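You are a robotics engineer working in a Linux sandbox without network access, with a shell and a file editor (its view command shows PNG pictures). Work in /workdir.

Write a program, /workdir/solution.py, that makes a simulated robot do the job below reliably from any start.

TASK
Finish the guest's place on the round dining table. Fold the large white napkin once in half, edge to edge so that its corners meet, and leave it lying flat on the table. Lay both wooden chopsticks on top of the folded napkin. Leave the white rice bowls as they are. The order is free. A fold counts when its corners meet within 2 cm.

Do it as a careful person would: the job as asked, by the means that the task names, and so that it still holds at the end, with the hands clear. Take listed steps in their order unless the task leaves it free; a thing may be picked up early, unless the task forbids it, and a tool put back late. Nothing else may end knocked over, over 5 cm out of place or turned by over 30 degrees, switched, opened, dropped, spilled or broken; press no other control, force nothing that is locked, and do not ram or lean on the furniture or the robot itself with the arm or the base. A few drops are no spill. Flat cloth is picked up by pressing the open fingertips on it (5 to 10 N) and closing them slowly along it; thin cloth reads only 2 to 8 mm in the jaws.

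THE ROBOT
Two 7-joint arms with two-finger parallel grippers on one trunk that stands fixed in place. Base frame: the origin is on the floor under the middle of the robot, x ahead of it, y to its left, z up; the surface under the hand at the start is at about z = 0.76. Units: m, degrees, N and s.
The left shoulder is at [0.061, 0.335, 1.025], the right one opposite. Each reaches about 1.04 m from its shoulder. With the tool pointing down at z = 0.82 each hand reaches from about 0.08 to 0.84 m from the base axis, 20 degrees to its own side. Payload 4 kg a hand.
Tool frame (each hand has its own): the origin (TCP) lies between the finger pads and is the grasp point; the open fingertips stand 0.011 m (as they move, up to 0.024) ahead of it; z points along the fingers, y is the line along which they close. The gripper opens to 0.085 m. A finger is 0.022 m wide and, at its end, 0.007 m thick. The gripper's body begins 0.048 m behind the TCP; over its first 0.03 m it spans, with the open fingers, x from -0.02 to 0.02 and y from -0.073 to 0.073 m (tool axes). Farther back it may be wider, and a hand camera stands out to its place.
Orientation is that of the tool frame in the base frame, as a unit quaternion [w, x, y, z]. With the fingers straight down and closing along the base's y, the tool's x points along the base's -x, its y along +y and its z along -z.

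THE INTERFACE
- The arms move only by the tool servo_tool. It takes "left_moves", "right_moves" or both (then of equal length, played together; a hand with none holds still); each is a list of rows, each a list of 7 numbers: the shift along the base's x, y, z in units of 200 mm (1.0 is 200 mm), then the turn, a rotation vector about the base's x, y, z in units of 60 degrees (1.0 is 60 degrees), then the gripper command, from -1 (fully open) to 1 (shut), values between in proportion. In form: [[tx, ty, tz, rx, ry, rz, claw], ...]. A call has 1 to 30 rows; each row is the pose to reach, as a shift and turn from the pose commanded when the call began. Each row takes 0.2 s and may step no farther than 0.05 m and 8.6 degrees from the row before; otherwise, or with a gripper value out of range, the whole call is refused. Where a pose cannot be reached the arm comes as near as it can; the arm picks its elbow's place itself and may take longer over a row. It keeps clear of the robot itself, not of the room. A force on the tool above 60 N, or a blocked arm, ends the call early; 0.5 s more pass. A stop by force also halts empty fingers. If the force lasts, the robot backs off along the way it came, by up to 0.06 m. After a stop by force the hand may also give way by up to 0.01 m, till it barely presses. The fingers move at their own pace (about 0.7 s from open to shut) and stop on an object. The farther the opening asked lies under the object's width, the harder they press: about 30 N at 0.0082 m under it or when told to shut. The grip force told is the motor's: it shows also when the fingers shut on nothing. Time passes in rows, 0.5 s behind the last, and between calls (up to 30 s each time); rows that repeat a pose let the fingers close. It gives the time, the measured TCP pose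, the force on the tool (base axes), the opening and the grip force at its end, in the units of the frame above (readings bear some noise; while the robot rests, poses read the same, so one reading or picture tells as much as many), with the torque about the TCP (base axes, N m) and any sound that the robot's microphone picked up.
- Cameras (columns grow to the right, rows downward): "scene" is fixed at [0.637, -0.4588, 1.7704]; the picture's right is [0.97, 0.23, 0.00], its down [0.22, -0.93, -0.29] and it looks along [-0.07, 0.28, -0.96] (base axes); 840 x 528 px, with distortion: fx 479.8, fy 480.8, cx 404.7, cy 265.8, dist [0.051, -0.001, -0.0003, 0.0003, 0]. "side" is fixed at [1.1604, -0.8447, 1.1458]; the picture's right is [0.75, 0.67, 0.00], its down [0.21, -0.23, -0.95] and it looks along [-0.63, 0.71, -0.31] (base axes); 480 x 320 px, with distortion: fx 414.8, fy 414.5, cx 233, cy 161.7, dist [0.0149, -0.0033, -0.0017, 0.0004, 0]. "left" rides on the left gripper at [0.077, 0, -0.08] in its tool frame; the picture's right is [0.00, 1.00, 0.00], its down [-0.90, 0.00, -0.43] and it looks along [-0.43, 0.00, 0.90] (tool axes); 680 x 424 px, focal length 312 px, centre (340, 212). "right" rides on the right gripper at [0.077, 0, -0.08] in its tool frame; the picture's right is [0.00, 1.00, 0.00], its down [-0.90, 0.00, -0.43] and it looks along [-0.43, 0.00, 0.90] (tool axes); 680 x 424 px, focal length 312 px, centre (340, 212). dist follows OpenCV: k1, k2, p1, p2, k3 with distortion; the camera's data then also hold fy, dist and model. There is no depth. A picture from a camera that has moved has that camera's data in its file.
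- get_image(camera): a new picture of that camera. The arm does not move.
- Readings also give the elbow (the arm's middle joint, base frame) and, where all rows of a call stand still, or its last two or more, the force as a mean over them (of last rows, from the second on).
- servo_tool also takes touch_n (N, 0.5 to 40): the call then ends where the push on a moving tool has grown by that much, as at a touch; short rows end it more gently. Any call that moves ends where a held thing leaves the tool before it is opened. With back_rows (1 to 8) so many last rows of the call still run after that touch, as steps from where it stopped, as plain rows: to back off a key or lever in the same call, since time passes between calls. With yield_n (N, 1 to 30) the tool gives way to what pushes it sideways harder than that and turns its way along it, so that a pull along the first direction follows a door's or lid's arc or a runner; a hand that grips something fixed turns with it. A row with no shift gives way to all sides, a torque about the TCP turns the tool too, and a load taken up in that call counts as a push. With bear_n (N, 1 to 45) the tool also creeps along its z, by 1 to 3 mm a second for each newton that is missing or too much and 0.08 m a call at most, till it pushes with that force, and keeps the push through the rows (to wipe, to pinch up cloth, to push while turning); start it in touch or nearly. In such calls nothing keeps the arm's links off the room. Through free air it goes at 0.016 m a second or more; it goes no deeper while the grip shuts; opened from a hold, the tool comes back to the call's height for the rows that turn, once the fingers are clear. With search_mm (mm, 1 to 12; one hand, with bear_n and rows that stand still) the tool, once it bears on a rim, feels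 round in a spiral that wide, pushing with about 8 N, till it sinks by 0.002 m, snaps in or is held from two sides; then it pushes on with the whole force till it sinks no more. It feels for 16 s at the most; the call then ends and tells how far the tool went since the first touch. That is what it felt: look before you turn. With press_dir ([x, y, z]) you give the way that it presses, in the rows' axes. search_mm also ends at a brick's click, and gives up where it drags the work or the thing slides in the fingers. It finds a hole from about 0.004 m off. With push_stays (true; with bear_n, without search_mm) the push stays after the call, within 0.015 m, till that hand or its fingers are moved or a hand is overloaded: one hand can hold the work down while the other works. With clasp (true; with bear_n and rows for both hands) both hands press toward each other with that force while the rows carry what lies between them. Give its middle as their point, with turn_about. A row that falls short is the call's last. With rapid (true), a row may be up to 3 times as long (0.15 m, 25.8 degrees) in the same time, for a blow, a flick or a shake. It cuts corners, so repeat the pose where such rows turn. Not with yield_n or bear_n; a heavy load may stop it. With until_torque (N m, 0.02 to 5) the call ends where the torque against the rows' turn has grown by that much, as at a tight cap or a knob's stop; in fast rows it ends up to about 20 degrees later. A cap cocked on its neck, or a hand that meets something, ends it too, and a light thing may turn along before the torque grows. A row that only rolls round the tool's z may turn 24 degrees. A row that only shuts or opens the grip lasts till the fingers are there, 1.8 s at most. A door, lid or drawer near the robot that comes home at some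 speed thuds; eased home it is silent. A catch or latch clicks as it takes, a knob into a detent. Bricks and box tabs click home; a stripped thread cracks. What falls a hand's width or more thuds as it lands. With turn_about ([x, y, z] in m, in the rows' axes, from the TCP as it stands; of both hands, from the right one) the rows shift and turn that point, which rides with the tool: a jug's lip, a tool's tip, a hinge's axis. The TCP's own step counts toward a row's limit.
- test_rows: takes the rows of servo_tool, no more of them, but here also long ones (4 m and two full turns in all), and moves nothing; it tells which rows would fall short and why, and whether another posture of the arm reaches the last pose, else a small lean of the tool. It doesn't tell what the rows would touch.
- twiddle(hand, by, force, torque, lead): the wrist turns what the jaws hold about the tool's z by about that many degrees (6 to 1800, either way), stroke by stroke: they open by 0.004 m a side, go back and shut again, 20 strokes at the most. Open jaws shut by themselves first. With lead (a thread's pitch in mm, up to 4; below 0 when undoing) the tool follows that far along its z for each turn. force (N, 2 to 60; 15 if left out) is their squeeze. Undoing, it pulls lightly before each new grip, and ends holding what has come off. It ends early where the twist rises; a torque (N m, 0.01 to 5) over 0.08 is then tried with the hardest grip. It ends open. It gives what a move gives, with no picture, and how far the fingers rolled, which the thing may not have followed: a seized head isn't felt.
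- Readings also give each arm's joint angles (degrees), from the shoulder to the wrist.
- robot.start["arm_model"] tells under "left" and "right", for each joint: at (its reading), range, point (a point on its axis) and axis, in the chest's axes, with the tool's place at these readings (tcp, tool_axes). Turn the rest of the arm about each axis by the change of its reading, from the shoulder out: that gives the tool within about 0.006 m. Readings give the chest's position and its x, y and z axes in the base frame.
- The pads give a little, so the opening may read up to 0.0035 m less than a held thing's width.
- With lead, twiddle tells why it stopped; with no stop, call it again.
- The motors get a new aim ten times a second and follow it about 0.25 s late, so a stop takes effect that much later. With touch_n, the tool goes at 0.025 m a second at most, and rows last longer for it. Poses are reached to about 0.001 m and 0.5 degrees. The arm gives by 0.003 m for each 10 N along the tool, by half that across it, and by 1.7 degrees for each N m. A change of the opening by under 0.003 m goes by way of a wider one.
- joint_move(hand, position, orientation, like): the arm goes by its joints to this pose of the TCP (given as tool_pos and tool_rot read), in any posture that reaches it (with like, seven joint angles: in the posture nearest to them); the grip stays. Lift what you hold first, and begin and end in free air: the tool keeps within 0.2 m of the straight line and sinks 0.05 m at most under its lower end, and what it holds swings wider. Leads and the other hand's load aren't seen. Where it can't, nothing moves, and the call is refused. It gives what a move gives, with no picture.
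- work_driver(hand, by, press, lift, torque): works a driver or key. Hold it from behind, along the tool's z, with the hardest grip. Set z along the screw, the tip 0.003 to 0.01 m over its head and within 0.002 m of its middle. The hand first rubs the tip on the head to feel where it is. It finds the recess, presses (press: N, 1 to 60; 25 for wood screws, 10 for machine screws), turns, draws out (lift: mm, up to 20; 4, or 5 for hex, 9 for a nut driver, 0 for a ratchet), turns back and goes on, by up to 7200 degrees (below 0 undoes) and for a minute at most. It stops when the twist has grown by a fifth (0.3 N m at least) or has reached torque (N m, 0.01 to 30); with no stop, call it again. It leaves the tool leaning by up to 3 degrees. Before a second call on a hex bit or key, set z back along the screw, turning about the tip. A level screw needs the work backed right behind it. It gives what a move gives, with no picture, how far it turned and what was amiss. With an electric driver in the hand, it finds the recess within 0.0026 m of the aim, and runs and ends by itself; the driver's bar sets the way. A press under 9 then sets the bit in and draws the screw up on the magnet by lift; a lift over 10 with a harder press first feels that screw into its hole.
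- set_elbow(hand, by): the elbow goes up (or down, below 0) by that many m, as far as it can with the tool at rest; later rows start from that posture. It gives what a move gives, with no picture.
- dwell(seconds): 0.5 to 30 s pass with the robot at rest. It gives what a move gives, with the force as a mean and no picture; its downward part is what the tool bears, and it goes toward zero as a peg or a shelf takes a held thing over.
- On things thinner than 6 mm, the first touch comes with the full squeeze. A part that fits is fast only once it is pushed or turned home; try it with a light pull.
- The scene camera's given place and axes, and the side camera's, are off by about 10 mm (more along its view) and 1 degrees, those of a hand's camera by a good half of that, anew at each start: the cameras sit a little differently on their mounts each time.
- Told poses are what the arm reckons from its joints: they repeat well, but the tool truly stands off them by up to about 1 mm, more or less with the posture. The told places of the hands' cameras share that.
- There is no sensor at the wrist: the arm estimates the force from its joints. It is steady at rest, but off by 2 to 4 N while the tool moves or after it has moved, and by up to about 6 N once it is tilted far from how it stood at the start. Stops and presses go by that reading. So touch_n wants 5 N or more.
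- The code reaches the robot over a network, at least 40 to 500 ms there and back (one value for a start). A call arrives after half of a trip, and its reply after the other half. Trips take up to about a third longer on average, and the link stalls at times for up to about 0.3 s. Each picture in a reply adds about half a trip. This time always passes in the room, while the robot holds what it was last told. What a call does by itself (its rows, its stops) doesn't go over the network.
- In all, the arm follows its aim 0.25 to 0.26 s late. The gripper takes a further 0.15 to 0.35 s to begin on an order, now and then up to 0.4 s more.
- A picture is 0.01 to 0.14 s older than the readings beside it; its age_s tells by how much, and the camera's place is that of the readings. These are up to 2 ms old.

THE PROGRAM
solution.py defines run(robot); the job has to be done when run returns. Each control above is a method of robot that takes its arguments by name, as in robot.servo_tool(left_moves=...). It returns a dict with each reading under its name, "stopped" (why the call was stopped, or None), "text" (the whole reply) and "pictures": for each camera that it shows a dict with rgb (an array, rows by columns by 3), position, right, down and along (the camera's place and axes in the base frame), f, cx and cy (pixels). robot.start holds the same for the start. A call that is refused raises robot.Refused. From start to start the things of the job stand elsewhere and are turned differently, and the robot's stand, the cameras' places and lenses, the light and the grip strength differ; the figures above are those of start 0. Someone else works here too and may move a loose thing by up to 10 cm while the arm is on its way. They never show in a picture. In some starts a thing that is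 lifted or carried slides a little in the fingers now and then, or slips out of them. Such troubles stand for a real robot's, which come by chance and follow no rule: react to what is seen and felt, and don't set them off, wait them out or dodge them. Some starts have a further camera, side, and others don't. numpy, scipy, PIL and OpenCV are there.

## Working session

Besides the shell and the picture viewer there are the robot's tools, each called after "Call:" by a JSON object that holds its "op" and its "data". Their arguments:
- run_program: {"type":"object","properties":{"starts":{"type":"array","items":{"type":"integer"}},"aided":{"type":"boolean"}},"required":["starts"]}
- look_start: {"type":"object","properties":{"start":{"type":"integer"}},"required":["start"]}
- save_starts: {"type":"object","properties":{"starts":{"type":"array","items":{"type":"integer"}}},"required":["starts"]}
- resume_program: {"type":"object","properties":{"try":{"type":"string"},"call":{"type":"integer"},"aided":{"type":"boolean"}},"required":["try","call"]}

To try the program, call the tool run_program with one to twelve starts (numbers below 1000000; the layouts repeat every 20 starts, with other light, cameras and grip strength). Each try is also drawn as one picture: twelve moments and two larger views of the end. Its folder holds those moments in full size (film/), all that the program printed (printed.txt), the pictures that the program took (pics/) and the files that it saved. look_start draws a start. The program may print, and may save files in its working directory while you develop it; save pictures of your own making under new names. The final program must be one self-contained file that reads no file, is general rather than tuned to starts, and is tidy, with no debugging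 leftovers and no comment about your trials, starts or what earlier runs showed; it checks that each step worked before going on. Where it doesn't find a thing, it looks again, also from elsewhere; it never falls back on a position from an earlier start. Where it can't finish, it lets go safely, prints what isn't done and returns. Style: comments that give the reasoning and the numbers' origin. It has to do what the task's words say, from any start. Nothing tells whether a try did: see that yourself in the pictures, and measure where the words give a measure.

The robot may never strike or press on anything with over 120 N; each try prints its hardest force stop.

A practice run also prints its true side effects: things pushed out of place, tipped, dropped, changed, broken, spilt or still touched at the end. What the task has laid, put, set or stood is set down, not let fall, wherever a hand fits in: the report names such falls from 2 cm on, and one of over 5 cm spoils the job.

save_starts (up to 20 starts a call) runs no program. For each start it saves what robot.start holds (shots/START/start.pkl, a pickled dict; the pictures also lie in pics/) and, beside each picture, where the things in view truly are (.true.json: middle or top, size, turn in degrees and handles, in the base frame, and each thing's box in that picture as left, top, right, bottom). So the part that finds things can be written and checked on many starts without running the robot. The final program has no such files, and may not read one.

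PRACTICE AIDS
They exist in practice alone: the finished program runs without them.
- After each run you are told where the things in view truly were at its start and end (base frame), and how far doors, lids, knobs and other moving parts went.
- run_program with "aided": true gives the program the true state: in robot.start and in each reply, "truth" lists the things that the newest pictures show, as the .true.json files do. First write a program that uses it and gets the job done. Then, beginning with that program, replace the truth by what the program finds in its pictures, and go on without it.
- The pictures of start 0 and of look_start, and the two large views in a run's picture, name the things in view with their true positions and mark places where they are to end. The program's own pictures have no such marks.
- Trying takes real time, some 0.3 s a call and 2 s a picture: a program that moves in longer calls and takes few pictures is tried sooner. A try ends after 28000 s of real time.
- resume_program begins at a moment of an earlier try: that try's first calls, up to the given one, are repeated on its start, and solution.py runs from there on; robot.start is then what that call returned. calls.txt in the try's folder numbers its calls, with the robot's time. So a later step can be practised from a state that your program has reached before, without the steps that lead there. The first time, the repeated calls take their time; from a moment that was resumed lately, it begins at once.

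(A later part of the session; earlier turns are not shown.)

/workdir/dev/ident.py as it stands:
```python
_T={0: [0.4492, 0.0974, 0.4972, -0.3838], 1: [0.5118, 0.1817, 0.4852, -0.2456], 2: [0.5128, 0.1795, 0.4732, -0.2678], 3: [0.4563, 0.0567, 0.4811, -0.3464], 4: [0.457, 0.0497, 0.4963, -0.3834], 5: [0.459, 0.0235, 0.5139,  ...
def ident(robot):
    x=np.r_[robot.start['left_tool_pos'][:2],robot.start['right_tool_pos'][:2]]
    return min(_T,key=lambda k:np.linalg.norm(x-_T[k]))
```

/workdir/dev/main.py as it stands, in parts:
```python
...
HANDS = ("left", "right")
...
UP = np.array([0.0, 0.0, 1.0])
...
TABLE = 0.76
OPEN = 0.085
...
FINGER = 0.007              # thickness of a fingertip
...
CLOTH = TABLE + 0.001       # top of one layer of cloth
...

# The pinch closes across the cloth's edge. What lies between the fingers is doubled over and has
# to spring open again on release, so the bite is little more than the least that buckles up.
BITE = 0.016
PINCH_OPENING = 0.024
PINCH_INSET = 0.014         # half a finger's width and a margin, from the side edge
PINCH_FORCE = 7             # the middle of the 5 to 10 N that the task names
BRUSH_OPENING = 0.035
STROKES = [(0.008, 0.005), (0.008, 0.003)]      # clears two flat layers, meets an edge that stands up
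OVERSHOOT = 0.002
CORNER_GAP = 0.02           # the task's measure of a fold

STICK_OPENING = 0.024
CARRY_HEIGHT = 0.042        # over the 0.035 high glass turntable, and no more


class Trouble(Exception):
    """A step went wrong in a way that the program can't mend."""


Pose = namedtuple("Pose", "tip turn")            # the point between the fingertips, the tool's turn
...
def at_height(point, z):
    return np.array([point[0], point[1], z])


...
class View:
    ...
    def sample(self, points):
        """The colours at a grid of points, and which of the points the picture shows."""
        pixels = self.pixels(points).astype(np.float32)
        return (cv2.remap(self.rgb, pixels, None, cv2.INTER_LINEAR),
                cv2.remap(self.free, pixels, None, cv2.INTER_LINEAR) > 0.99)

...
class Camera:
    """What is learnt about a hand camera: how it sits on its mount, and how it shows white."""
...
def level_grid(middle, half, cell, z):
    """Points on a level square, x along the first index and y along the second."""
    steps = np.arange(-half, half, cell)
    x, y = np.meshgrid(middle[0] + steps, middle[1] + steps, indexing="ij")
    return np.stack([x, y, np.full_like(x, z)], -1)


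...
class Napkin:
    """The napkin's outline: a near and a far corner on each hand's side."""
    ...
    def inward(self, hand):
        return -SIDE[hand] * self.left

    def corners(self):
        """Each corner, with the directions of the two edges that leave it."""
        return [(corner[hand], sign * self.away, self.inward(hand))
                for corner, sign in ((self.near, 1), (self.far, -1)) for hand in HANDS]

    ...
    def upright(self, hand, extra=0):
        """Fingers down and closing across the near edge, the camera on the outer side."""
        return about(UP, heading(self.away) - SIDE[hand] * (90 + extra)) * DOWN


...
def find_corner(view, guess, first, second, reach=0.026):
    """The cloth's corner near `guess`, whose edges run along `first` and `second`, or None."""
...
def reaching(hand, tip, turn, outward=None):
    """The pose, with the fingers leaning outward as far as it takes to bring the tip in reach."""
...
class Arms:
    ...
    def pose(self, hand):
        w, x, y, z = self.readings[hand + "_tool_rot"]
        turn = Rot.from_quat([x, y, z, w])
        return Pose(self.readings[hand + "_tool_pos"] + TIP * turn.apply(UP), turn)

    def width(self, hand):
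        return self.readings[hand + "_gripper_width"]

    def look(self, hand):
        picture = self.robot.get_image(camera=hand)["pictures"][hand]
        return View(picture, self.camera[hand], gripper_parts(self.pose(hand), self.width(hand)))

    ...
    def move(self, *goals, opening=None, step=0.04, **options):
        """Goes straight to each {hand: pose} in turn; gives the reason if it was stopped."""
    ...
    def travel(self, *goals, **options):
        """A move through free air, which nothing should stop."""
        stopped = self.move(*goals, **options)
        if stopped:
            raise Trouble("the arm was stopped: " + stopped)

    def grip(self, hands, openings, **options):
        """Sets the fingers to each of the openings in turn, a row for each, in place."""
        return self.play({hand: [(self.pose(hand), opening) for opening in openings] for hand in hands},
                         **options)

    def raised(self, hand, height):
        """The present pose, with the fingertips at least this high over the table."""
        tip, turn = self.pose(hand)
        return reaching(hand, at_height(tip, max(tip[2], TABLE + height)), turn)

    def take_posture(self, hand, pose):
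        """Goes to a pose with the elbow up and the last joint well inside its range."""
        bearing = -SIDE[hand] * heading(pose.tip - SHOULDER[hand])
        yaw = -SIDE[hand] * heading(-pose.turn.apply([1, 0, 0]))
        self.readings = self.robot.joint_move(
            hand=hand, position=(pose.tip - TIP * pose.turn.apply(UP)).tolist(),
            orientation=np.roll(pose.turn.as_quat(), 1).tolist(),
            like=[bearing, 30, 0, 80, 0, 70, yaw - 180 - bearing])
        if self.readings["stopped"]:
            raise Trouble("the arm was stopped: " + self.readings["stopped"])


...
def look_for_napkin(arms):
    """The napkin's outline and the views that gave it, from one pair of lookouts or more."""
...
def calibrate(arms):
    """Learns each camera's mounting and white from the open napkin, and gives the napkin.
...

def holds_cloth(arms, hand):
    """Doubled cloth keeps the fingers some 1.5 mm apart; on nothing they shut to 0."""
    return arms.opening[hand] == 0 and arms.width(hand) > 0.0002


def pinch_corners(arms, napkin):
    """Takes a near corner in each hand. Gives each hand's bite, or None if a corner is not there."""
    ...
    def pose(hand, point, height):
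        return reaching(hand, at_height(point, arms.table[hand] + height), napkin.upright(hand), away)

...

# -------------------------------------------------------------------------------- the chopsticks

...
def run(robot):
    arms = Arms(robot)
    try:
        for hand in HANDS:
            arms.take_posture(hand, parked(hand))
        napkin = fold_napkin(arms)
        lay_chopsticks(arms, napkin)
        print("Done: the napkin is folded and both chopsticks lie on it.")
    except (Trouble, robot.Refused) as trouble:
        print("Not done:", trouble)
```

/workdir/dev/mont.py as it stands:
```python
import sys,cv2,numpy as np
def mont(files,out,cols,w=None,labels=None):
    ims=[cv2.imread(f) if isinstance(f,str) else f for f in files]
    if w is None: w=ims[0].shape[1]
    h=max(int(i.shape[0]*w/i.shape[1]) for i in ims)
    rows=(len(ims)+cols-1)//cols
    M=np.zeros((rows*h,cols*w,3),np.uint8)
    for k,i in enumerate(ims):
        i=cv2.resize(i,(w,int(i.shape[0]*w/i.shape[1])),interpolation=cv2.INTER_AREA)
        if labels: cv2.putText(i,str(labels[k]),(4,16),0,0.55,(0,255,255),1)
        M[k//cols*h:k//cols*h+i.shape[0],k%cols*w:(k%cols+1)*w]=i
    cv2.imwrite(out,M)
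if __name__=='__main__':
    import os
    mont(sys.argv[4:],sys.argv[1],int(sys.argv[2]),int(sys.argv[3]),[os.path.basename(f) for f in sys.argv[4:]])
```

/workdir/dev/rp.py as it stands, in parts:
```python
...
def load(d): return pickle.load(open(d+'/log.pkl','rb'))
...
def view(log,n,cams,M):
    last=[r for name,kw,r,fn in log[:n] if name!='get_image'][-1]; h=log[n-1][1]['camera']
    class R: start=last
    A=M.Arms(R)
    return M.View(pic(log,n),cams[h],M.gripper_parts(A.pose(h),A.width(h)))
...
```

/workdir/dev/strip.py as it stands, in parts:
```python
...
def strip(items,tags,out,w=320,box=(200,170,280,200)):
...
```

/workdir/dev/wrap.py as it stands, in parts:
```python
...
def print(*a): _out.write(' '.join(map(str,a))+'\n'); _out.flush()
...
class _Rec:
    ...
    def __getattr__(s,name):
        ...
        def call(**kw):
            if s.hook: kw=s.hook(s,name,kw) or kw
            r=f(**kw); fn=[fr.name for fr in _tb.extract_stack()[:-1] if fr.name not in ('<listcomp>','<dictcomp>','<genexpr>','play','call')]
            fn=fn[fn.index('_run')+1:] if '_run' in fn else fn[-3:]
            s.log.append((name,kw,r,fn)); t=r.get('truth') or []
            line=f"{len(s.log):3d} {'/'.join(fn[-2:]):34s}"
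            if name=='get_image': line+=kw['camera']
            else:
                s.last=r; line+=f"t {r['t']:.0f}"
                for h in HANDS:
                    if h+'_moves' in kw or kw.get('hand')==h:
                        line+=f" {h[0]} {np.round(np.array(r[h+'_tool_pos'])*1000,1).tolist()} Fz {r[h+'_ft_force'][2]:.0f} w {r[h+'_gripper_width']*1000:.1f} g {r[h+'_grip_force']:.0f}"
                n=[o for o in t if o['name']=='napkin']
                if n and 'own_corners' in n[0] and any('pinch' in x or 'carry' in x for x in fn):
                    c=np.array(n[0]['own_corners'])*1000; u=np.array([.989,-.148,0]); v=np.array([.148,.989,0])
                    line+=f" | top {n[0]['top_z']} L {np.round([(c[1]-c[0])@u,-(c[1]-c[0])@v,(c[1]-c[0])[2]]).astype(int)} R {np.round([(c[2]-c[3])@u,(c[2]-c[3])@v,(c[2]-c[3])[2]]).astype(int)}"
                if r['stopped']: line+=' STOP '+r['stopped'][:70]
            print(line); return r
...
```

Call:
{"op": "run_program", "data": {"starts": [0,1,2,3,4,5,6,7,8,10,11,12], "aided": true}}

```text
start 0: the program ran to its end; ended at 60 s after 32 calls; force stops 0; side effects: none; picture: runs/013_start0/film.png
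truly, at the start (base frame, m): napkin middle [0.695, -0.024, 0.76], its own corners [[0.858, 0.09, 0.761], [0.581, 0.131, 0.763], [0.536, -0.138, 0.761], [0.815, -0.18, 0.761]], 96% lying open; dining table top [0.72, -0.1, 0.76], turned 180.0 degrees; chopstick middle [0.538, -0.482, 0.763], turned 104.0 degrees; chopstick middle [0.704, -0.211, 0.763], turned 8.0 degrees; rice bowl middle [0.64, -0.56, 0.789], turned 180.0 degrees
truly, at the end (base frame, m): napkin middle [0.685, -0.053, 0.764], its own corners [[0.807, 0.081, 0.761], [0.588, 0.057, 0.762], [0.731, -0.167, 0.783], [0.762, -0.196, 0.761]], 59% lying open; dining table top [0.72, -0.1, 0.76], turned 180.0 degrees; chopstick middle [0.538, -0.482, 0.763], turned 104.0 degrees; chopstick middle [0.704, -0.211, 0.763], turned 8.0 degrees

start 1: the program ran to its end; ended at 78 s after 32 calls; force stops 0; side effects: none; picture: runs/013_start1/film.png
truly, at the start (base frame, m): napkin middle [0.645, 0.026, 0.76], its own corners [[0.808, 0.14, 0.761], [0.531, 0.181, 0.763], [0.486, -0.088, 0.761], [0.765, -0.13, 0.761]], 96% lying open; dining table top [0.67, -0.05, 0.76], turned 180.0 degrees; chopstick middle [0.654, -0.211, 0.763], turned -2.0 degrees; chopstick middle [0.603, -0.285, 0.763], turned 171.0 degrees; rice bowl middle [0.59, -0.401, 0.789], turned 180.0 degrees
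truly, at the end (base frame, m): napkin middle [0.635, 0.016, 0.765], its own corners [[0.74, 0.146, 0.761], [0.596, 0.13, 0.777], [0.692, -0.115, 0.769], [0.706, -0.124, 0.761]], 50% lying open; dining table top [0.67, -0.05, 0.76], turned 180.0 degrees; chopstick middle [0.654, -0.211, 0.763], turned -2.0 degrees; chopstick middle [0.603, -0.285, 0.763], turned 171.0 degrees; rice bowl middle [0.59, -0.401, 0.789], turned 180.0 degrees

start 2: the program ran to its end; ended at 74 s after 32 calls; force stops 0; side effects: none; picture: runs/013_start2/film.png
truly, at the start (base frame, m): napkin middle [0.645, 0.026, 0.76], its own corners [[0.808, 0.14, 0.761], [0.531, 0.181, 0.763], [0.486, -0.088, 0.761], [0.765, -0.13, 0.761]], 96% lying open; dining table top [0.67, -0.05, 0.76], turned 180.0 degrees; chopstick middle [0.574, -0.255, 0.763], turned 176.0 degrees; chopstick middle [0.557, -0.208, 0.763], turned -171.0 degrees; rice bowl middle [0.743, -0.43, 0.789], turned 180.0 degrees
truly, at the end (base frame, m): napkin middle [0.648, 0.015, 0.763], its own corners [[0.751, 0.136, 0.761], [0.638, 0.145, 0.765], [0.69, -0.121, 0.771], [0.699, -0.131, 0.761]], 48% lying open; dining table top [0.67, -0.05, 0.76], turned 180.0 degrees; chopstick middle [0.574, -0.255, 0.763], turned 176.0 degrees; chopstick middle [0.557, -0.208, 0.763], turned -171.0 degrees; rice bowl middle [0.743, -0.43, 0.789], turned 180.0 degrees

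start 3: the program ran to its end; ended at 63 s after 32 calls; force stops 0; side effects: none; picture: runs/013_start3/film.png
truly, at the start (base frame, m): napkin middle [0.645, -0.024, 0.76], its own corners [[0.808, 0.09, 0.761], [0.531, 0.131, 0.763], [0.486, -0.138, 0.761], [0.765, -0.18, 0.761]], 96% lying open; dining table top [0.67, -0.1, 0.76], turned 180.0 degrees; chopstick middle [0.509, -0.355, 0.763], turned 174.0 degrees; chopstick middle [0.587, -0.303, 0.763], turned -178.0 degrees; rice bowl middle [0.59, -0.641, 0.789], turned 180.0 degrees
truly, at the end (base frame, m): napkin middle [0.643, -0.001, 0.764], its own corners [[0.76, 0.118, 0.761], [0.733, 0.091, 0.781], [0.496, -0.031, 0.761], [0.727, -0.155, 0.761]], 63% lying open; dining table top [0.67, -0.1, 0.76], turned 180.0 degrees; chopstick middle [0.509, -0.355, 0.763], turned 174.0 degrees; chopstick middle [0.587, -0.303, 0.763], turned -178.0 degrees

start 4: the program ran to its end; ended at 56 s after 32 calls; force stops 0; side effects: none; picture: runs/013_start4/film.png
truly, at the start (base frame, m): napkin middle [0.695, -0.024, 0.76], its own corners [[0.858, 0.09, 0.761], [0.581, 0.131, 0.763], [0.536, -0.138, 0.761], [0.815, -0.18, 0.761]], 96% lying open; dining table top [0.72, -0.1, 0.76], turned 180.0 degrees; chopstick middle [0.55, -0.254, 0.763], turned 165.0 degrees; chopstick middle [0.665, -0.382, 0.763], turned -7.0 degrees; rice bowl middle [0.606, -0.48, 0.789], turned 180.0 degrees
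truly, at the end (base frame, m): napkin middle [0.689, -0.015, 0.763], its own corners [[0.807, 0.098, 0.761], [0.789, 0.09, 0.776], [0.598, -0.106, 0.773], [0.74, -0.167, 0.761]], 52% lying open; dining table top [0.72, -0.1, 0.76], turned 180.0 degrees; chopstick middle [0.55, -0.254, 0.763], turned 165.0 degrees; chopstick middle [0.665, -0.382, 0.763], turned -7.0 degrees; rice bowl middle [0.606, -0.48, 0.789], turned 180.0 degrees

start 5: the program ran to its end; ended at 61 s after 32 calls; force stops 0; side effects: none; picture: runs/013_start5/film.png
truly, at the start (base frame, m): napkin middle [0.645, -0.024, 0.76], its own corners [[0.808, 0.09, 0.761], [0.531, 0.131, 0.763], [0.486, -0.138, 0.761], [0.765, -0.18, 0.761]], 96% lying open; dining table top [0.67, -0.1, 0.76], turned -180.0 degrees; chopstick middle [0.534, -0.44, 0.763], turned 175.0 degrees; chopstick middle [0.679, -0.285, 0.763], turned 10.0 degrees; rice bowl middle [0.59, -0.539, 0.789], turned -180.0 degrees
truly, at the end (base frame, m): napkin middle [0.644, -0.027, 0.763], its own corners [[0.748, 0.088, 0.761], [0.728, 0.102, 0.772], [0.586, -0.135, 0.764], [0.696, -0.178, 0.761]], 49% lying open; dining table top [0.67, -0.1, 0.76], turned -180.0 degrees; chopstick middle [0.534, -0.44, 0.763], turned 175.0 degrees; chopstick middle [0.679, -0.285, 0.763], turned 10.0 degrees

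start 6: the program ran to its end; ended at 66 s after 32 calls; force stops 0; side effects: none; picture: runs/013_start6/film.png
truly, at the start (base frame, m): napkin middle [0.695, 0.026, 0.76], its own corners [[0.858, 0.14, 0.761], [0.581, 0.181, 0.763], [0.536, -0.088, 0.761], [0.815, -0.13, 0.761]], 96% lying open; dining table top [0.72, -0.05, 0.76], turned 180.0 degrees; chopstick middle [0.573, -0.229, 0.763], turned 9.0 degrees; chopstick middle [0.725, -0.306, 0.763], turned -166.0 degrees; rice bowl middle [0.64, -0.576, 0.789], turned 180.0 degrees
truly, at the end (base frame, m): napkin middle [0.669, 0.024, 0.761], its own corners [[0.834, 0.138, 0.761], [0.558, 0.18, 0.742], [0.519, -0.09, 0.765], [0.789, -0.132, 0.761]], 96% lying open; dining table top [0.72, -0.05, 0.76], turned 180.0 degrees; chopstick middle [0.573, -0.229, 0.763], turned 9.0 degrees; chopstick middle [0.725, -0.306, 0.763], turned -166.0 degrees

start 7: the program ran to its end; ended at 62 s after 32 calls; force stops 0; side effects: none; picture: runs/013_start7/film.png
truly, at the start (base frame, m): napkin middle [0.645, 0.026, 0.76], its own corners [[0.808, 0.14, 0.761], [0.531, 0.181, 0.763], [0.486, -0.088, 0.761], [0.765, -0.13, 0.761]], 96% lying open; dining table top [0.67, -0.05, 0.76], turned -180.0 degrees; chopstick middle [0.727, -0.266, 0.763], turned 72.0 degrees; chopstick middle [0.629, -0.285, 0.763], turned -76.0 degrees; rice bowl middle [0.59, -0.496, 0.789], turned -180.0 degrees
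truly, at the end (base frame, m): napkin middle [0.596, 0.021, 0.763], its own corners [[0.743, 0.147, 0.761], [0.575, 0.143, 0.77], [0.431, -0.081, 0.761], [0.705, -0.124, 0.761]], 74% lying open; dining table top [0.67, -0.05, 0.76], turned -180.0 degrees; chopstick middle [0.727, -0.266, 0.763], turned 72.0 degrees; chopstick middle [0.629, -0.285, 0.763], turned -76.0 degrees

start 8: the program ran to its end; ended at 59 s after 32 calls; force stops 0; side effects: none; picture: runs/013_start8/film.png
truly, at the start (base frame, m): napkin middle [0.645, 0.026, 0.76], its own corners [[0.808, 0.14, 0.761], [0.531, 0.181, 0.763], [0.486, -0.088, 0.761], [0.765, -0.13, 0.761]], 96% lying open; dining table top [0.67, -0.05, 0.76], turned 180.0 degrees; chopstick middle [0.744, -0.425, 0.763], turned 71.0 degrees; chopstick middle [0.573, -0.167, 0.763], turned 11.0 degrees; rice bowl middle [0.59, -0.63, 0.789], turned 180.0 degrees
truly, at the end (base frame, m): napkin middle [0.601, 0.013, 0.762], its own corners [[0.748, 0.136, 0.761], [0.641, 0.1, 0.763], [0.424, -0.075, 0.763], [0.695, -0.13, 0.761]], 67% lying open; dining table top [0.67, -0.05, 0.76], turned 180.0 degrees; chopstick middle [0.744, -0.425, 0.763], turned 71.0 degrees; chopstick middle [0.573, -0.167, 0.763], turned 11.0 degrees

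start 10: the program ran to its end; ended at 61 s after 32 calls; force stops 0; side effects: none; picture: runs/013_start10/film.png
truly, at the start (base frame, m): napkin middle [0.645, 0.026, 0.76], its own corners [[0.808, 0.14, 0.761], [0.531, 0.181, 0.763], [0.486, -0.088, 0.761], [0.765, -0.13, 0.761]], 96% lying open; dining table top [0.67, -0.05, 0.76], turned 180.0 degrees; chopstick middle [0.478, -0.285, 0.763], turned 83.0 degrees; chopstick middle [0.661, -0.298, 0.763], turned 10.0 degrees; rice bowl middle [0.59, -0.587, 0.789], turned 180.0 degrees
truly, at the end (base frame, m): napkin middle [0.618, 0.03, 0.76], its own corners [[0.782, 0.142, 0.761], [0.508, 0.184, 0.751], [0.462, -0.084, 0.761], [0.74, -0.126, 0.761]], 97% lying open; dining table top [0.67, -0.05, 0.76], turned 180.0 degrees; chopstick middle [0.478, -0.285, 0.763], turned 83.0 degrees; chopstick middle [0.661, -0.298, 0.763], turned 10.0 degrees

start 11: the program ran to its end; ended at 71 s after 32 calls; force stops 0; side effects: none; picture: runs/013_start11/film.png
truly, at the start (base frame, m): napkin middle [0.645, 0.026, 0.76], its own corners [[0.808, 0.14, 0.761], [0.531, 0.181, 0.763], [0.486, -0.088, 0.761], [0.765, -0.13, 0.761]], 96% lying open; dining table top [0.67, -0.05, 0.76], turned 180.0 degrees; chopstick middle [0.532, -0.311, 0.763], turned 12.0 degrees; chopstick middle [0.651, -0.216, 0.763], turned 16.0 degrees; rice bowl middle [0.669, -0.43, 0.789], turned 180.0 degrees
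truly, at the end (base frame, m): napkin middle [0.593, 0.04, 0.762], its own corners [[0.743, 0.152, 0.761], [0.505, 0.152, 0.704], [0.533, -0.074, 0.764], [0.695, -0.119, 0.761]], 73% lying open; dining table top [0.67, -0.05, 0.76], turned 180.0 degrees; chopstick middle [0.532, -0.311, 0.763], turned 12.0 degrees; chopstick middle [0.651, -0.216, 0.763], turned 16.0 degrees; rice bowl middle [0.669, -0.43, 0.789], turned 180.0 degrees

start 12: the program ran to its end; ended at 67 s after 32 calls; force stops 0; side effects: none; picture: runs/013_start12/film.png
truly, at the start (base frame, m): napkin middle [0.645, -0.024, 0.76], its own corners [[0.808, 0.09, 0.761], [0.531, 0.131, 0.763], [0.486, -0.138, 0.761], [0.765, -0.18, 0.761]], 96% lying open; dining table top [0.67, -0.1, 0.76], turned -180.0 degrees; chopstick middle [0.612, -0.334, 0.763], turned 0.0 degrees; chopstick middle [0.597, -0.438, 0.763], turned -33.0 degrees; rice bowl middle [0.59, -0.605, 0.789], turned -180.0 degrees
truly, at the end (base frame, m): napkin middle [0.604, -0.008, 0.763], its own corners [[0.743, 0.097, 0.761], [0.472, 0.128, 0.75], [0.608, -0.1, 0.762], [0.698, -0.17, 0.761]], 65% lying open; dining table top [0.67, -0.1, 0.76], turned -180.0 degrees; chopstick middle [0.612, -0.334, 0.763], turned 0.0 degrees; chopstick middle [0.597, -0.438, 0.763], turned -33.0 degrees
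```

```bash
cd /workdir/dev; cat > ends.py <<'E'
import sys,glob,pickle,numpy as np,cv2
import main as M, rp
from mont import mont
def top(d,ns=None):
    st,log=rp.load(d); cams={h:M.Camera() for h in M.HANDS}
    ns=ns or [i+1 for i,l in enumerate(log) if l[0]=='get_image'][-2:]
    pts=M.level_grid((0.64,0),0.24,0.0012,M.CLOTH); v=rp.view(log,ns[0],cams,M); a,s=v.sample(pts)
    a=a[::-1,::-1,::-1]; return cv2.convertScaleAbs(np.ascontiguousarray(a),alpha=235/np.percentile(a,99))
if __name__=='__main__':
    ds=sorted(glob.glob(f'../runs/{sys.argv[1]}_start*'),key=lambda d:int(d.split('start')[1]))
    mont([top(d) for d in ds],'m1.png',4,350,[d.split('_')[1]+' '+open(d+'/out.txt').readline().strip()[5:30] for d in ds])
E
python3 ends.py 013
```

```text
(no output)
```

View /workdir/dev/m1.png

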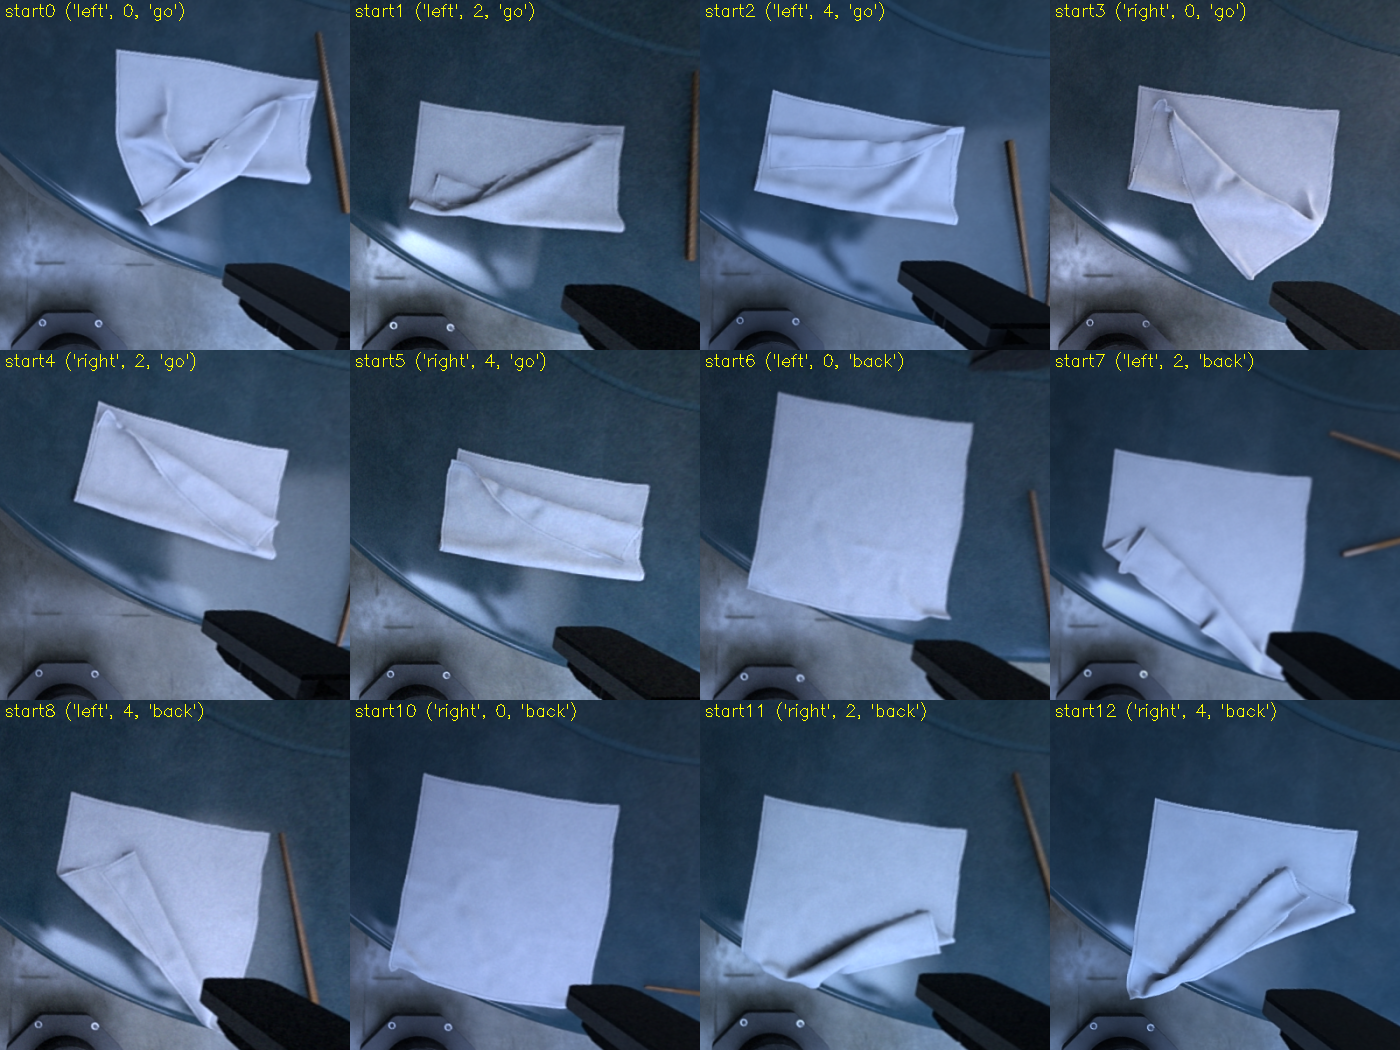

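```bash
cd /workdir/dev; python3 - <<'E'
s=open('main.py').read()
a=s.index('# The pinch closes across'); b=s.index('class Trouble')
s=s[:a]+'''# The pinch closes across the cloth's edge. What lies between the fingers is doubled over and has
# to spring open again on release, so the bite is little more than the least that buckles up.
BITE = 0.016
PINCH_OPENING = 0.024       # the bite, and 8 mm of bare table for the outer finger
PINCH_INSET = 0.014         # half a finger's width and a margin, from the corner's other edge
PINCH_FORCE = 7             # the middle of the 5 to 10 N that the task names
BRUSH_OPENING = 0.035       # frees the doubled bite on both sides
CORNER_GAP = 0.02           # the task's measure of a fold

STICK_OPENING = 0.024       # 8 mm to spare on either side of a chopstick
CARRY_HEIGHT = 0.042        # just over the 0.035 high glass turntable
LANES = (-0.015, 0.022)     # from the napkin's middle line; far enough apart for a finger between


'''+s[b:]
a=s.index('def holds_cloth')
s=s[:a]+'''def pinch_corners(arms, napkin, far=False):
    """Takes a near corner in each hand, or a far one. Gives each hand's bite, or None if it fails.

    Both fingertips have to stand on the table. The hands lean outward to reach the far corners,
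    so there they close across the side edges.
    """
    corner = dict(napkin.far if far else napkin.near)
    across = {hand: napkin.inward(hand) if far else napkin.away for hand in HANDS}
    along = {hand: -napkin.away if far else napkin.inward(hand) for hand in HANDS}
    bite = {hand: BITE for hand in HANDS}

    def over(hands, height, slid=0):
        return {hand: reaching(hand, at_height(
            corner[hand] + (bite[hand] - PINCH_OPENING / 2 + slid) * across[hand] + PINCH_INSET * along[hand],
            arms.table[hand] + height), napkin.upright(hand, 90 * far), napkin.away) for hand in hands}

    # Closing draws the cloth outward; hands that would pull against each other first make slack.
    slack = PINCH_OPENING / 2 * far
    hands = HANDS
    for _ in range(4):
        arms.travel(over(hands, 0.06), opening=0.05)
        for hand in hands:
            corner[hand] = find_corner(arms.look(hand), corner[hand], across[hand], along[hand])
            if corner[hand] is None:
                return None
        arms.travel(over(hands, 0.02), opening=PINCH_OPENING)
        arms.move(over(hands, 0.005), touch_n=8)
        arms.grip(hands, [PINCH_OPENING] * 5, bear_n=PINCH_FORCE)
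        if far:
            arms.move({hand: Pose(arms.pose(hand).tip + slack * across[hand], arms.pose(hand).turn)
                       for hand in hands}, step=0.004, bear_n=PINCH_FORCE)
        arms.grip(hands, [*np.linspace(PINCH_OPENING, 0, 6)[1:], 0, 0, 0], bear_n=PINCH_FORCE)
        if not far:
            arms.table.update({hand: arms.pose(hand).tip[2] - (CLOTH - TABLE) for hand in hands})
        arms.move(over(hands, 0.012, slack), step=0.01)
        hands = [hand for hand in HANDS if not arms.holds(hand)]
        if not hands:
            return bite
        arms.grip(hands, [PINCH_OPENING])
        for hand in hands:
            bite[hand] += 0.0015
    return None


def follow_far_corners(arms, napkin, reach):
    """Moves the outline's far corners to where the cameras now see them. True if both were seen."""
    found = {hand: find_corner(arms.look(hand), napkin.far[hand], -napkin.away, napkin.inward(hand), reach)
             for hand in HANDS}
    shifts = {hand: found[hand] - napkin.far[hand] for hand in HANDS if found[hand] is not None}
    if shifts:
        for hand in HANDS:                       # a hidden corner has gone along with the other
            napkin.far[hand] = napkin.far[hand] + shifts.get(hand, next(iter(shifts.values())))
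    return len(shifts) == 2


def carry_over(arms, napkin, bite):
    """Carries the pinched corners onto the far ones and lets go. False if one slipped out."""
    away = napkin.away
    length = np.mean(list(napkin.depth.values()))

    def both(points, height):
        return {hand: reaching(hand, at_height(points[hand], arms.table[hand] + height), napkin.upright(hand), away)
                for hand in HANDS}

    def landing(ahead, aside=0):
        # Once it is free, the doubled bite lies out ahead of the fingers, by 2 mm over its length.
        return {hand: napkin.far[hand] + (PINCH_INSET - aside) * napkin.inward(hand)
                + (ahead - bite[hand] - 0.002) * away for hand in HANDS}

    def low(points, height):
        # A leaning hand has its near finger lower, the more so once it is open.
        return {hand: Pose(tip + (BRUSH_OPENING / 2 + FINGER) * (turn.apply(UP) @ away) * UP, turn)
                for hand, (tip, turn) in both(points, height).items()}

    def carried(*goals):
        if not arms.move(*goals, step=0.02) and all(arms.holds(hand) for hand in HANDS):
            return True
        # What is still held is laid down well short of the far corners, which must stay bare.
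        arms.move(both(landing(-0.4 * length), 0.2 * length), step=0.02)
        return False

    # Lifting the edge straight up draws the rest toward the robot by half the lift, which takes
    # the far corners clear of the turntable and into easier reach. They are followed by eye.
    lift = 0.41 * length
    start = {hand: arms.pose(hand).tip for hand in HANDS}
    for hand in HANDS:
        napkin.far[hand] = napkin.far[hand] - lift / 2 * away
    if not carried(both(start, lift), both({hand: start[hand] + lift / 2 * away for hand in HANDS}, lift)):
        return False
    sure = follow_far_corners(arms, napkin, 0.035)
    # The way down stays inside the circle about the crease, so the cloth is never taut.
    for back, height in ((0.36, 0.39), (0.2, 0.3), (0.07, 0.14)):
        if not carried(both(landing(-back * length), height * length)):
            return False
        if not sure or back < 0.1:
            sure = follow_far_corners(arms, napkin, 0.01 if sure else 0.035)
    if not carried(low(landing(0), 0.0075)):
        return False
    arms.grip(HANDS, [BRUSH_OPENING] * 2)

    # The edge stays hooked back from the pinch. The near finger strokes it out, right at the
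    # corner: first well over the two flat layers (2 mm), then just over them.
    past_edge = BRUSH_OPENING / 2 + max(bite.values()) + 0.012
    for approach, height in ((0.0075, 0.005), (0.03, 0.003)):
        arms.move(low(landing(0, 0.008), approach))
        arms.move(low(landing(0, 0.008), height), low(landing(past_edge, 0.008), height), step=0.005)
        arms.travel({hand: arms.raised(hand, 0.03) for hand in HANDS})
    return True


def spread_out(arms, napkin, home):
    """Lets a rumpled napkin hang open from its far corners and lays it out flat at `home`."""
    def both(corners, ahead, height, inset):
        return {hand: reaching(hand, at_height(corners[hand] + ahead * home.away + inset * home.inward(hand),
                                               arms.table[hand] + height), home.upright(hand, 90), home.away)
                for hand in HANDS}

    arms.travel(both(napkin.far, 0, 0.15, 0.01), opening=OPEN)
    follow_far_corners(arms, napkin, 0.045)
    if not pinch_corners(arms, napkin, far=True):
        return
    # The hanging edge touches down short of its place, so that the last of the way draws it taut.
    hang = max(home.depth.values()) + 0.01
    slack = BITE + 0.004
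    arms.move(both(napkin.far, -0.04, hang / 2, slack), both(napkin.far, -0.1, hang, slack),
              both(home.near, -0.04, hang, slack), both(home.far, -0.04, 0.025, slack),
              both(home.far, -0.01, 0.012, BITE), step=0.02)


def fold_napkin(arms):
    """Folds the napkin, anew if need be. Gives the fold's outline and the views that show it."""
    napkin = calibrate(arms)
    home = Napkin(dict(napkin.near), dict(napkin.far))
    for _ in range(6):
        folded = False
        # Hanging over the table's edge or lying in folds, the napkin looks shorter.
        if all(napkin.depth[hand] > home.depth[hand] - 0.015 for hand in HANDS):
            bite = pinch_corners(arms, napkin)
            folded = bite and carry_over(arms, napkin, bite)
            if bite and not folded:
                arms.let_go()
                spread_out(arms, napkin, home)
        else:
            spread_out(arms, napkin, home)
        arms.let_go()
        napkin, views = look_for_napkin(arms)
        # Whichever layer juts out, it adds half of the gap to the depth, and all of it to the width.
        gap = max(*(2 * napkin.depth[hand] - home.depth[hand] for hand in HANDS), napkin.width - home.width)
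        print("gap", folded, gap, napkin.depth, home.depth)
        if folded and gap < CORNER_GAP:
            return napkin, views
    raise Trouble("the corners could not be brought together")


'''+s[s.index('# -------------------------------------------------------------------------------- the chopsticks'):]
s=s.replace('''    def look(self, hand):''','''    def holds(self, hand):
        """On nothing the fingers shut to 0; even a thin bite of cloth keeps them 0.4 mm apart."""
        return self.opening[hand] == 0 and self.width(hand) > 0.0002

    def look(self, hand):''')
s=s.replace('''    def take_posture(''','''    def let_go(self):
        """Sets down whatever the hands hold, opens them and lifts them clear of the table."""
        for hand in filter(self.holds, HANDS):
            tip, turn = self.pose(hand)
            self.move({hand: Pose(at_height(tip, min(tip[2], self.table[hand] + 0.008)), turn)}, touch_n=6)
        shut = [hand for hand in HANDS if self.opening[hand] == 0]
        if shut:
            self.grip(shut, [STICK_OPENING] * 2)
        self.travel({hand: self.raised(hand, 0.1) for hand in HANDS}, step=0.02)

    def take_posture(''')
s=s.replace("napkin = fold_napkin(arms)","napkin, views = fold_napkin(arms)")
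open('main.py','w').write(s)
E
cat > x3.py <<'E'
# provoked slips: (hand, number of the carried() call, row)
VAR={0:('left',0,2),1:('left',0,7),2:('left',2,1),3:('right',0,2),4:('right',0,7),5:('right',2,1),
6:('left',4,0),7:('right',4,0),8:('both',1,0),10:('both',0,3),11:('left',3,0),12:('right',1,0)}
def _setup(R):
    V=VAR[ident(R)]; print('note',V); n=[0]
    def hook(s,name,kw):
        if any(fr.name=='carried' for fr in _tb.extract_stack()):
            n[0]+=1
            if n[0]-1==V[1]:
                for h in HANDS:
                    rows=kw[h+'_moves']; k=min(V[2],len(rows)-1)
                    rows[k:k]=[rows[k][:6]+[0.6 if V[0] in (h,'both') else 1] for _ in range(3)]
                    rows+= [rows[-1]]*3
        if s.log and s.log[-1][0]=='servo_tool' and 'spread_out' in s.log[-1][3] and s.log[-1][3][-2:]==['spread_out','move']:
            for h in HANDS: s.log.append(('get_image',dict(camera=h),s._r.get_image(camera=h),['extra']))
        return kw
    R.hook=hook
def lay_chopsticks(*a): pass
E
sed -i "s/any('pinch' in x or 'carry' in x for x in fn)/any('pinch' in x or 'carry' in x or 'spread' in x for x in fn)/" wrap.py
cat main.py wrap.py ident.py x3.py > ../solution.py; python3 -m pyflakes ../solution.py | head
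```

```text
python3.13: No module named pyflakes
```

Call:
{"op": "run_program", "data": {"starts": [0,1,2,3,4,5,6,7,8,10,11,12], "aided": true}}

```text
start 0: the program ran to its end; ended at 124 s after 84 calls; force stops 0; side effects: none; picture: runs/014_start0/film.png
truly, at the start (base frame, m): napkin middle [0.695, -0.024, 0.76], its own corners [[0.858, 0.09, 0.761], [0.581, 0.131, 0.763], [0.536, -0.138, 0.761], [0.815, -0.18, 0.761]], 96% lying open; dining table top [0.72, -0.1, 0.76], turned 180.0 degrees; chopstick middle [0.538, -0.482, 0.763], turned 104.0 degrees; chopstick middle [0.704, -0.211, 0.763], turned 8.0 degrees; rice bowl middle [0.64, -0.56, 0.789], turned 180.0 degrees
truly, at the end (base frame, m): napkin middle [0.658, -0.045, 0.763], its own corners [[0.804, 0.085, 0.761], [0.522, 0.068, 0.748], [0.638, -0.146, 0.78], [0.76, -0.193, 0.761]], 77% lying open; dining table top [0.72, -0.1, 0.76], turned 180.0 degrees; chopstick middle [0.538, -0.482, 0.763], turned 104.0 degrees; chopstick middle [0.704, -0.211, 0.763], turned 8.0 degrees

start 1: the program ran to its end; ended at 123 s after 60 calls; force stops 0; side effects: none; picture: runs/014_start1/film.png
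truly, at the start (base frame, m): napkin middle [0.645, 0.026, 0.76], its own corners [[0.808, 0.14, 0.761], [0.531, 0.181, 0.763], [0.486, -0.088, 0.761], [0.765, -0.13, 0.761]], 96% lying open; dining table top [0.67, -0.05, 0.76], turned 180.0 degrees; chopstick middle [0.654, -0.211, 0.763], turned -2.0 degrees; chopstick middle [0.603, -0.285, 0.763], turned 171.0 degrees; rice bowl middle [0.59, -0.401, 0.789], turned 180.0 degrees
truly, at the end (base frame, m): napkin middle [0.637, -0.092, 0.769], its own corners [[0.77, -0.123, 0.77], [0.647, -0.038, 0.761], [0.649, -0.156, 0.761], [0.695, -0.22, 0.771]], 42% lying open; dining table top [0.67, -0.05, 0.76], turned 180.0 degrees; chopstick middle [0.654, -0.211, 0.763], turned -2.0 degrees; chopstick middle [0.603, -0.285, 0.763], turned 171.0 degrees; rice bowl middle [0.59, -0.401, 0.789], turned 180.0 degrees

start 2: the program ran to its end; ended at 213 s after 113 calls; force stops 0; side effects: none; picture: runs/014_start2/film.png
truly, at the start (base frame, m): napkin middle [0.645, 0.026, 0.76], its own corners [[0.808, 0.14, 0.761], [0.531, 0.181, 0.763], [0.486, -0.088, 0.761], [0.765, -0.13, 0.761]], 96% lying open; dining table top [0.67, -0.05, 0.76], turned 180.0 degrees; chopstick middle [0.574, -0.255, 0.763], turned 176.0 degrees; chopstick middle [0.557, -0.208, 0.763], turned -171.0 degrees; rice bowl middle [0.743, -0.43, 0.789], turned 180.0 degrees
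truly, at the end (base frame, m): napkin middle [0.655, 0.032, 0.763], its own corners [[0.746, 0.162, 0.761], [0.744, 0.161, 0.765], [0.709, -0.108, 0.77], [0.704, -0.11, 0.761]], 50% lying open; dining table top [0.67, -0.05, 0.76], turned 180.0 degrees; chopstick middle [0.574, -0.255, 0.763], turned 176.0 degrees; chopstick middle [0.557, -0.208, 0.763], turned -171.0 degrees

start 3: the program ran to its end; ended at 84 s after 48 calls; force stops 0; side effects: none; picture: runs/014_start3/film.png
truly, at the start (base frame, m): napkin middle [0.645, -0.024, 0.76], its own corners [[0.808, 0.09, 0.761], [0.531, 0.131, 0.763], [0.486, -0.138, 0.761], [0.765, -0.18, 0.761]], 96% lying open; dining table top [0.67, -0.1, 0.76], turned 180.0 degrees; chopstick middle [0.509, -0.355, 0.763], turned 174.0 degrees; chopstick middle [0.587, -0.303, 0.763], turned -178.0 degrees; rice bowl middle [0.59, -0.641, 0.789], turned 180.0 degrees
truly, at the end (base frame, m): napkin middle [0.621, 0.003, 0.763], its own corners [[0.764, 0.116, 0.761], [0.612, 0.112, 0.781], [0.455, -0.068, 0.761], [0.722, -0.159, 0.761]], 77% lying open; dining table top [0.67, -0.1, 0.76], turned 180.0 degrees; chopstick middle [0.509, -0.355, 0.763], turned 174.0 degrees; chopstick middle [0.587, -0.303, 0.763], turned -178.0 degrees

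start 4: the program ran to its end; ended at 152 s after 92 calls; force stops 0; side effects: none; picture: runs/014_start4/film.png
truly, at the start (base frame, m): napkin middle [0.695, -0.024, 0.76], its own corners [[0.858, 0.09, 0.761], [0.581, 0.131, 0.763], [0.536, -0.138, 0.761], [0.815, -0.18, 0.761]], 96% lying open; dining table top [0.72, -0.1, 0.76], turned 180.0 degrees; chopstick middle [0.55, -0.254, 0.763], turned 165.0 degrees; chopstick middle [0.665, -0.382, 0.763], turned -7.0 degrees; rice bowl middle [0.606, -0.48, 0.789], turned 180.0 degrees
truly, at the end (base frame, m): napkin middle [0.705, -0.027, 0.762], its own corners [[0.802, 0.105, 0.761], [0.798, 0.095, 0.769], [0.751, -0.171, 0.77], [0.752, -0.169, 0.761]], 50% lying open; dining table top [0.72, -0.1, 0.76], turned 180.0 degrees; chopstick middle [0.55, -0.254, 0.763], turned 165.0 degrees; chopstick middle [0.665, -0.382, 0.763], turned -7.0 degrees

start 5: the program ran to its end; ended at 188 s after 103 calls; force stops 0; side effects: none; picture: runs/014_start5/film.png
truly, at the start (base frame, m): napkin middle [0.645, -0.024, 0.76], its own corners [[0.808, 0.09, 0.761], [0.531, 0.131, 0.763], [0.486, -0.138, 0.761], [0.765, -0.18, 0.761]], 96% lying open; dining table top [0.67, -0.1, 0.76], turned -180.0 degrees; chopstick middle [0.534, -0.44, 0.763], turned 175.0 degrees; chopstick middle [0.679, -0.285, 0.763], turned 10.0 degrees; rice bowl middle [0.59, -0.539, 0.789], turned -180.0 degrees
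truly, at the end (base frame, m): napkin middle [0.651, -0.028, 0.763], its own corners [[0.813, 0.085, 0.762], [0.576, 0.11, 0.761], [0.537, -0.147, 0.763], [0.772, -0.175, 0.761]], 91% lying open; dining table top [0.67, -0.1, 0.76], turned -180.0 degrees; chopstick middle [0.534, -0.44, 0.763], turned 175.0 degrees; chopstick middle [0.679, -0.285, 0.763], turned 10.0 degrees

start 6: the program ran to its end; ended at 140 s after 89 calls; force stops 0; side effects: none; picture: runs/014_start6/film.png
truly, at the start (base frame, m): napkin middle [0.695, 0.026, 0.76], its own corners [[0.858, 0.14, 0.761], [0.581, 0.181, 0.763], [0.536, -0.088, 0.761], [0.815, -0.13, 0.761]], 96% lying open; dining table top [0.72, -0.05, 0.76], turned 180.0 degrees; chopstick middle [0.573, -0.229, 0.763], turned 9.0 degrees; chopstick middle [0.725, -0.306, 0.763], turned -166.0 degrees; rice bowl middle [0.64, -0.576, 0.789], turned 180.0 degrees
truly, at the end (base frame, m): napkin middle [0.682, 0.023, 0.765], its own corners [[0.794, 0.144, 0.761], [0.711, 0.14, 0.765], [0.611, -0.104, 0.768], [0.745, -0.123, 0.761]], 47% lying open; dining table top [0.72, -0.05, 0.76], turned 180.0 degrees; chopstick middle [0.573, -0.229, 0.763], turned 9.0 degrees; chopstick middle [0.725, -0.306, 0.763], turned -166.0 degrees

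start 7: the program ran to its end; ended at 126 s after 89 calls; force stops 0; side effects: none; picture: runs/014_start7/film.png
truly, at the start (base frame, m): napkin middle [0.645, 0.026, 0.76], its own corners [[0.808, 0.14, 0.761], [0.531, 0.181, 0.763], [0.486, -0.088, 0.761], [0.765, -0.13, 0.761]], 96% lying open; dining table top [0.67, -0.05, 0.76], turned -180.0 degrees; chopstick middle [0.727, -0.266, 0.763], turned 72.0 degrees; chopstick middle [0.629, -0.285, 0.763], turned -76.0 degrees; rice bowl middle [0.59, -0.496, 0.789], turned -180.0 degrees
truly, at the end (base frame, m): napkin middle [0.642, 0.019, 0.763], its own corners [[0.751, 0.138, 0.761], [0.614, 0.156, 0.773], [0.634, -0.12, 0.762], [0.7, -0.128, 0.761]], 49% lying open; dining table top [0.67, -0.05, 0.76], turned -180.0 degrees; chopstick middle [0.727, -0.266, 0.763], turned 72.0 degrees; chopstick middle [0.629, -0.285, 0.763], turned -76.0 degrees

start 8: the program ran to its end; ended at 175 s after 115 calls; force stops 0; side effects: none; picture: runs/014_start8/film.png
truly, at the start (base frame, m): napkin middle [0.645, 0.026, 0.76], its own corners [[0.808, 0.14, 0.761], [0.531, 0.181, 0.763], [0.486, -0.088, 0.761], [0.765, -0.13, 0.761]], 96% lying open; dining table top [0.67, -0.05, 0.76], turned 180.0 degrees; chopstick middle [0.744, -0.425, 0.763], turned 71.0 degrees; chopstick middle [0.573, -0.167, 0.763], turned 11.0 degrees; rice bowl middle [0.59, -0.63, 0.789], turned 180.0 degrees
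truly, at the end (base frame, m): napkin middle [0.658, 0.016, 0.763], its own corners [[0.755, 0.142, 0.763], [0.745, 0.145, 0.766], [0.704, -0.129, 0.771], [0.702, -0.131, 0.762]], 50% lying open; dining table top [0.67, -0.05, 0.76], turned 180.0 degrees; chopstick middle [0.744, -0.425, 0.763], turned 71.0 degrees; chopstick middle [0.575, -0.158, 0.763], turned 10.0 degrees

start 10: the program ran to its end; ended at 99 s after 70 calls; force stops 0; side effects: none; picture: runs/014_start10/film.png
truly, at the start (base frame, m): napkin middle [0.645, 0.026, 0.76], its own corners [[0.808, 0.14, 0.761], [0.531, 0.181, 0.763], [0.486, -0.088, 0.761], [0.765, -0.13, 0.761]], 96% lying open; dining table top [0.67, -0.05, 0.76], turned 180.0 degrees; chopstick middle [0.478, -0.285, 0.763], turned 83.0 degrees; chopstick middle [0.661, -0.298, 0.763], turned 10.0 degrees; rice bowl middle [0.59, -0.587, 0.789], turned 180.0 degrees
truly, at the end (base frame, m): napkin middle [0.613, 0.022, 0.76], its own corners [[0.779, 0.134, 0.761], [0.507, 0.178, 0.736], [0.46, -0.094, 0.762], [0.732, -0.135, 0.761]], 97% lying open; dining table top [0.67, -0.05, 0.76], turned 180.0 degrees; chopstick middle [0.478, -0.285, 0.763], turned 83.0 degrees; chopstick middle [0.661, -0.298, 0.763], turned 10.0 degrees

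start 11: the program ran to its end; ended at 144 s after 86 calls; force stops 0; side effects: none; picture: runs/014_start11/film.png
truly, at the start (base frame, m): napkin middle [0.645, 0.026, 0.76], its own corners [[0.808, 0.14, 0.761], [0.531, 0.181, 0.763], [0.486, -0.088, 0.761], [0.765, -0.13, 0.761]], 96% lying open; dining table top [0.67, -0.05, 0.76], turned 180.0 degrees; chopstick middle [0.532, -0.311, 0.763], turned 12.0 degrees; chopstick middle [0.651, -0.216, 0.763], turned 16.0 degrees; rice bowl middle [0.669, -0.43, 0.789], turned 180.0 degrees
truly, at the end (base frame, m): napkin middle [0.638, 0.024, 0.763], its own corners [[0.745, 0.146, 0.761], [0.642, 0.159, 0.769], [0.564, -0.094, 0.767], [0.701, -0.121, 0.761]], 48% lying open; dining table top [0.67, -0.05, 0.76], turned 180.0 degrees; chopstick middle [0.532, -0.311, 0.763], turned 12.0 degrees; chopstick middle [0.651, -0.216, 0.763], turned 16.0 degrees; rice bowl middle [0.669, -0.43, 0.789], turned 180.0 degrees

start 12: the program ran to its end; ended at 158 s after 83 calls; force stops 0; side effects: none; picture: runs/014_start12/film.png
truly, at the start (base frame, m): napkin middle [0.645, -0.024, 0.76], its own corners [[0.808, 0.09, 0.761], [0.531, 0.131, 0.763], [0.486, -0.138, 0.761], [0.765, -0.18, 0.761]], 96% lying open; dining table top [0.67, -0.1, 0.76], turned -180.0 degrees; chopstick middle [0.612, -0.334, 0.763], turned 0.0 degrees; chopstick middle [0.597, -0.438, 0.763], turned -33.0 degrees; rice bowl middle [0.59, -0.605, 0.789], turned -180.0 degrees
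truly, at the end (base frame, m): napkin middle [0.676, -0.022, 0.762], its own corners [[0.773, 0.101, 0.761], [0.774, 0.106, 0.771], [0.72, -0.171, 0.766], [0.71, -0.167, 0.761]], 52% lying open; dining table top [0.67, -0.1, 0.76], turned -180.0 degrees; chopstick middle [0.612, -0.334, 0.763], turned 0.0 degrees; chopstick middle [0.597, -0.438, 0.763], turned -33.0 degrees
```

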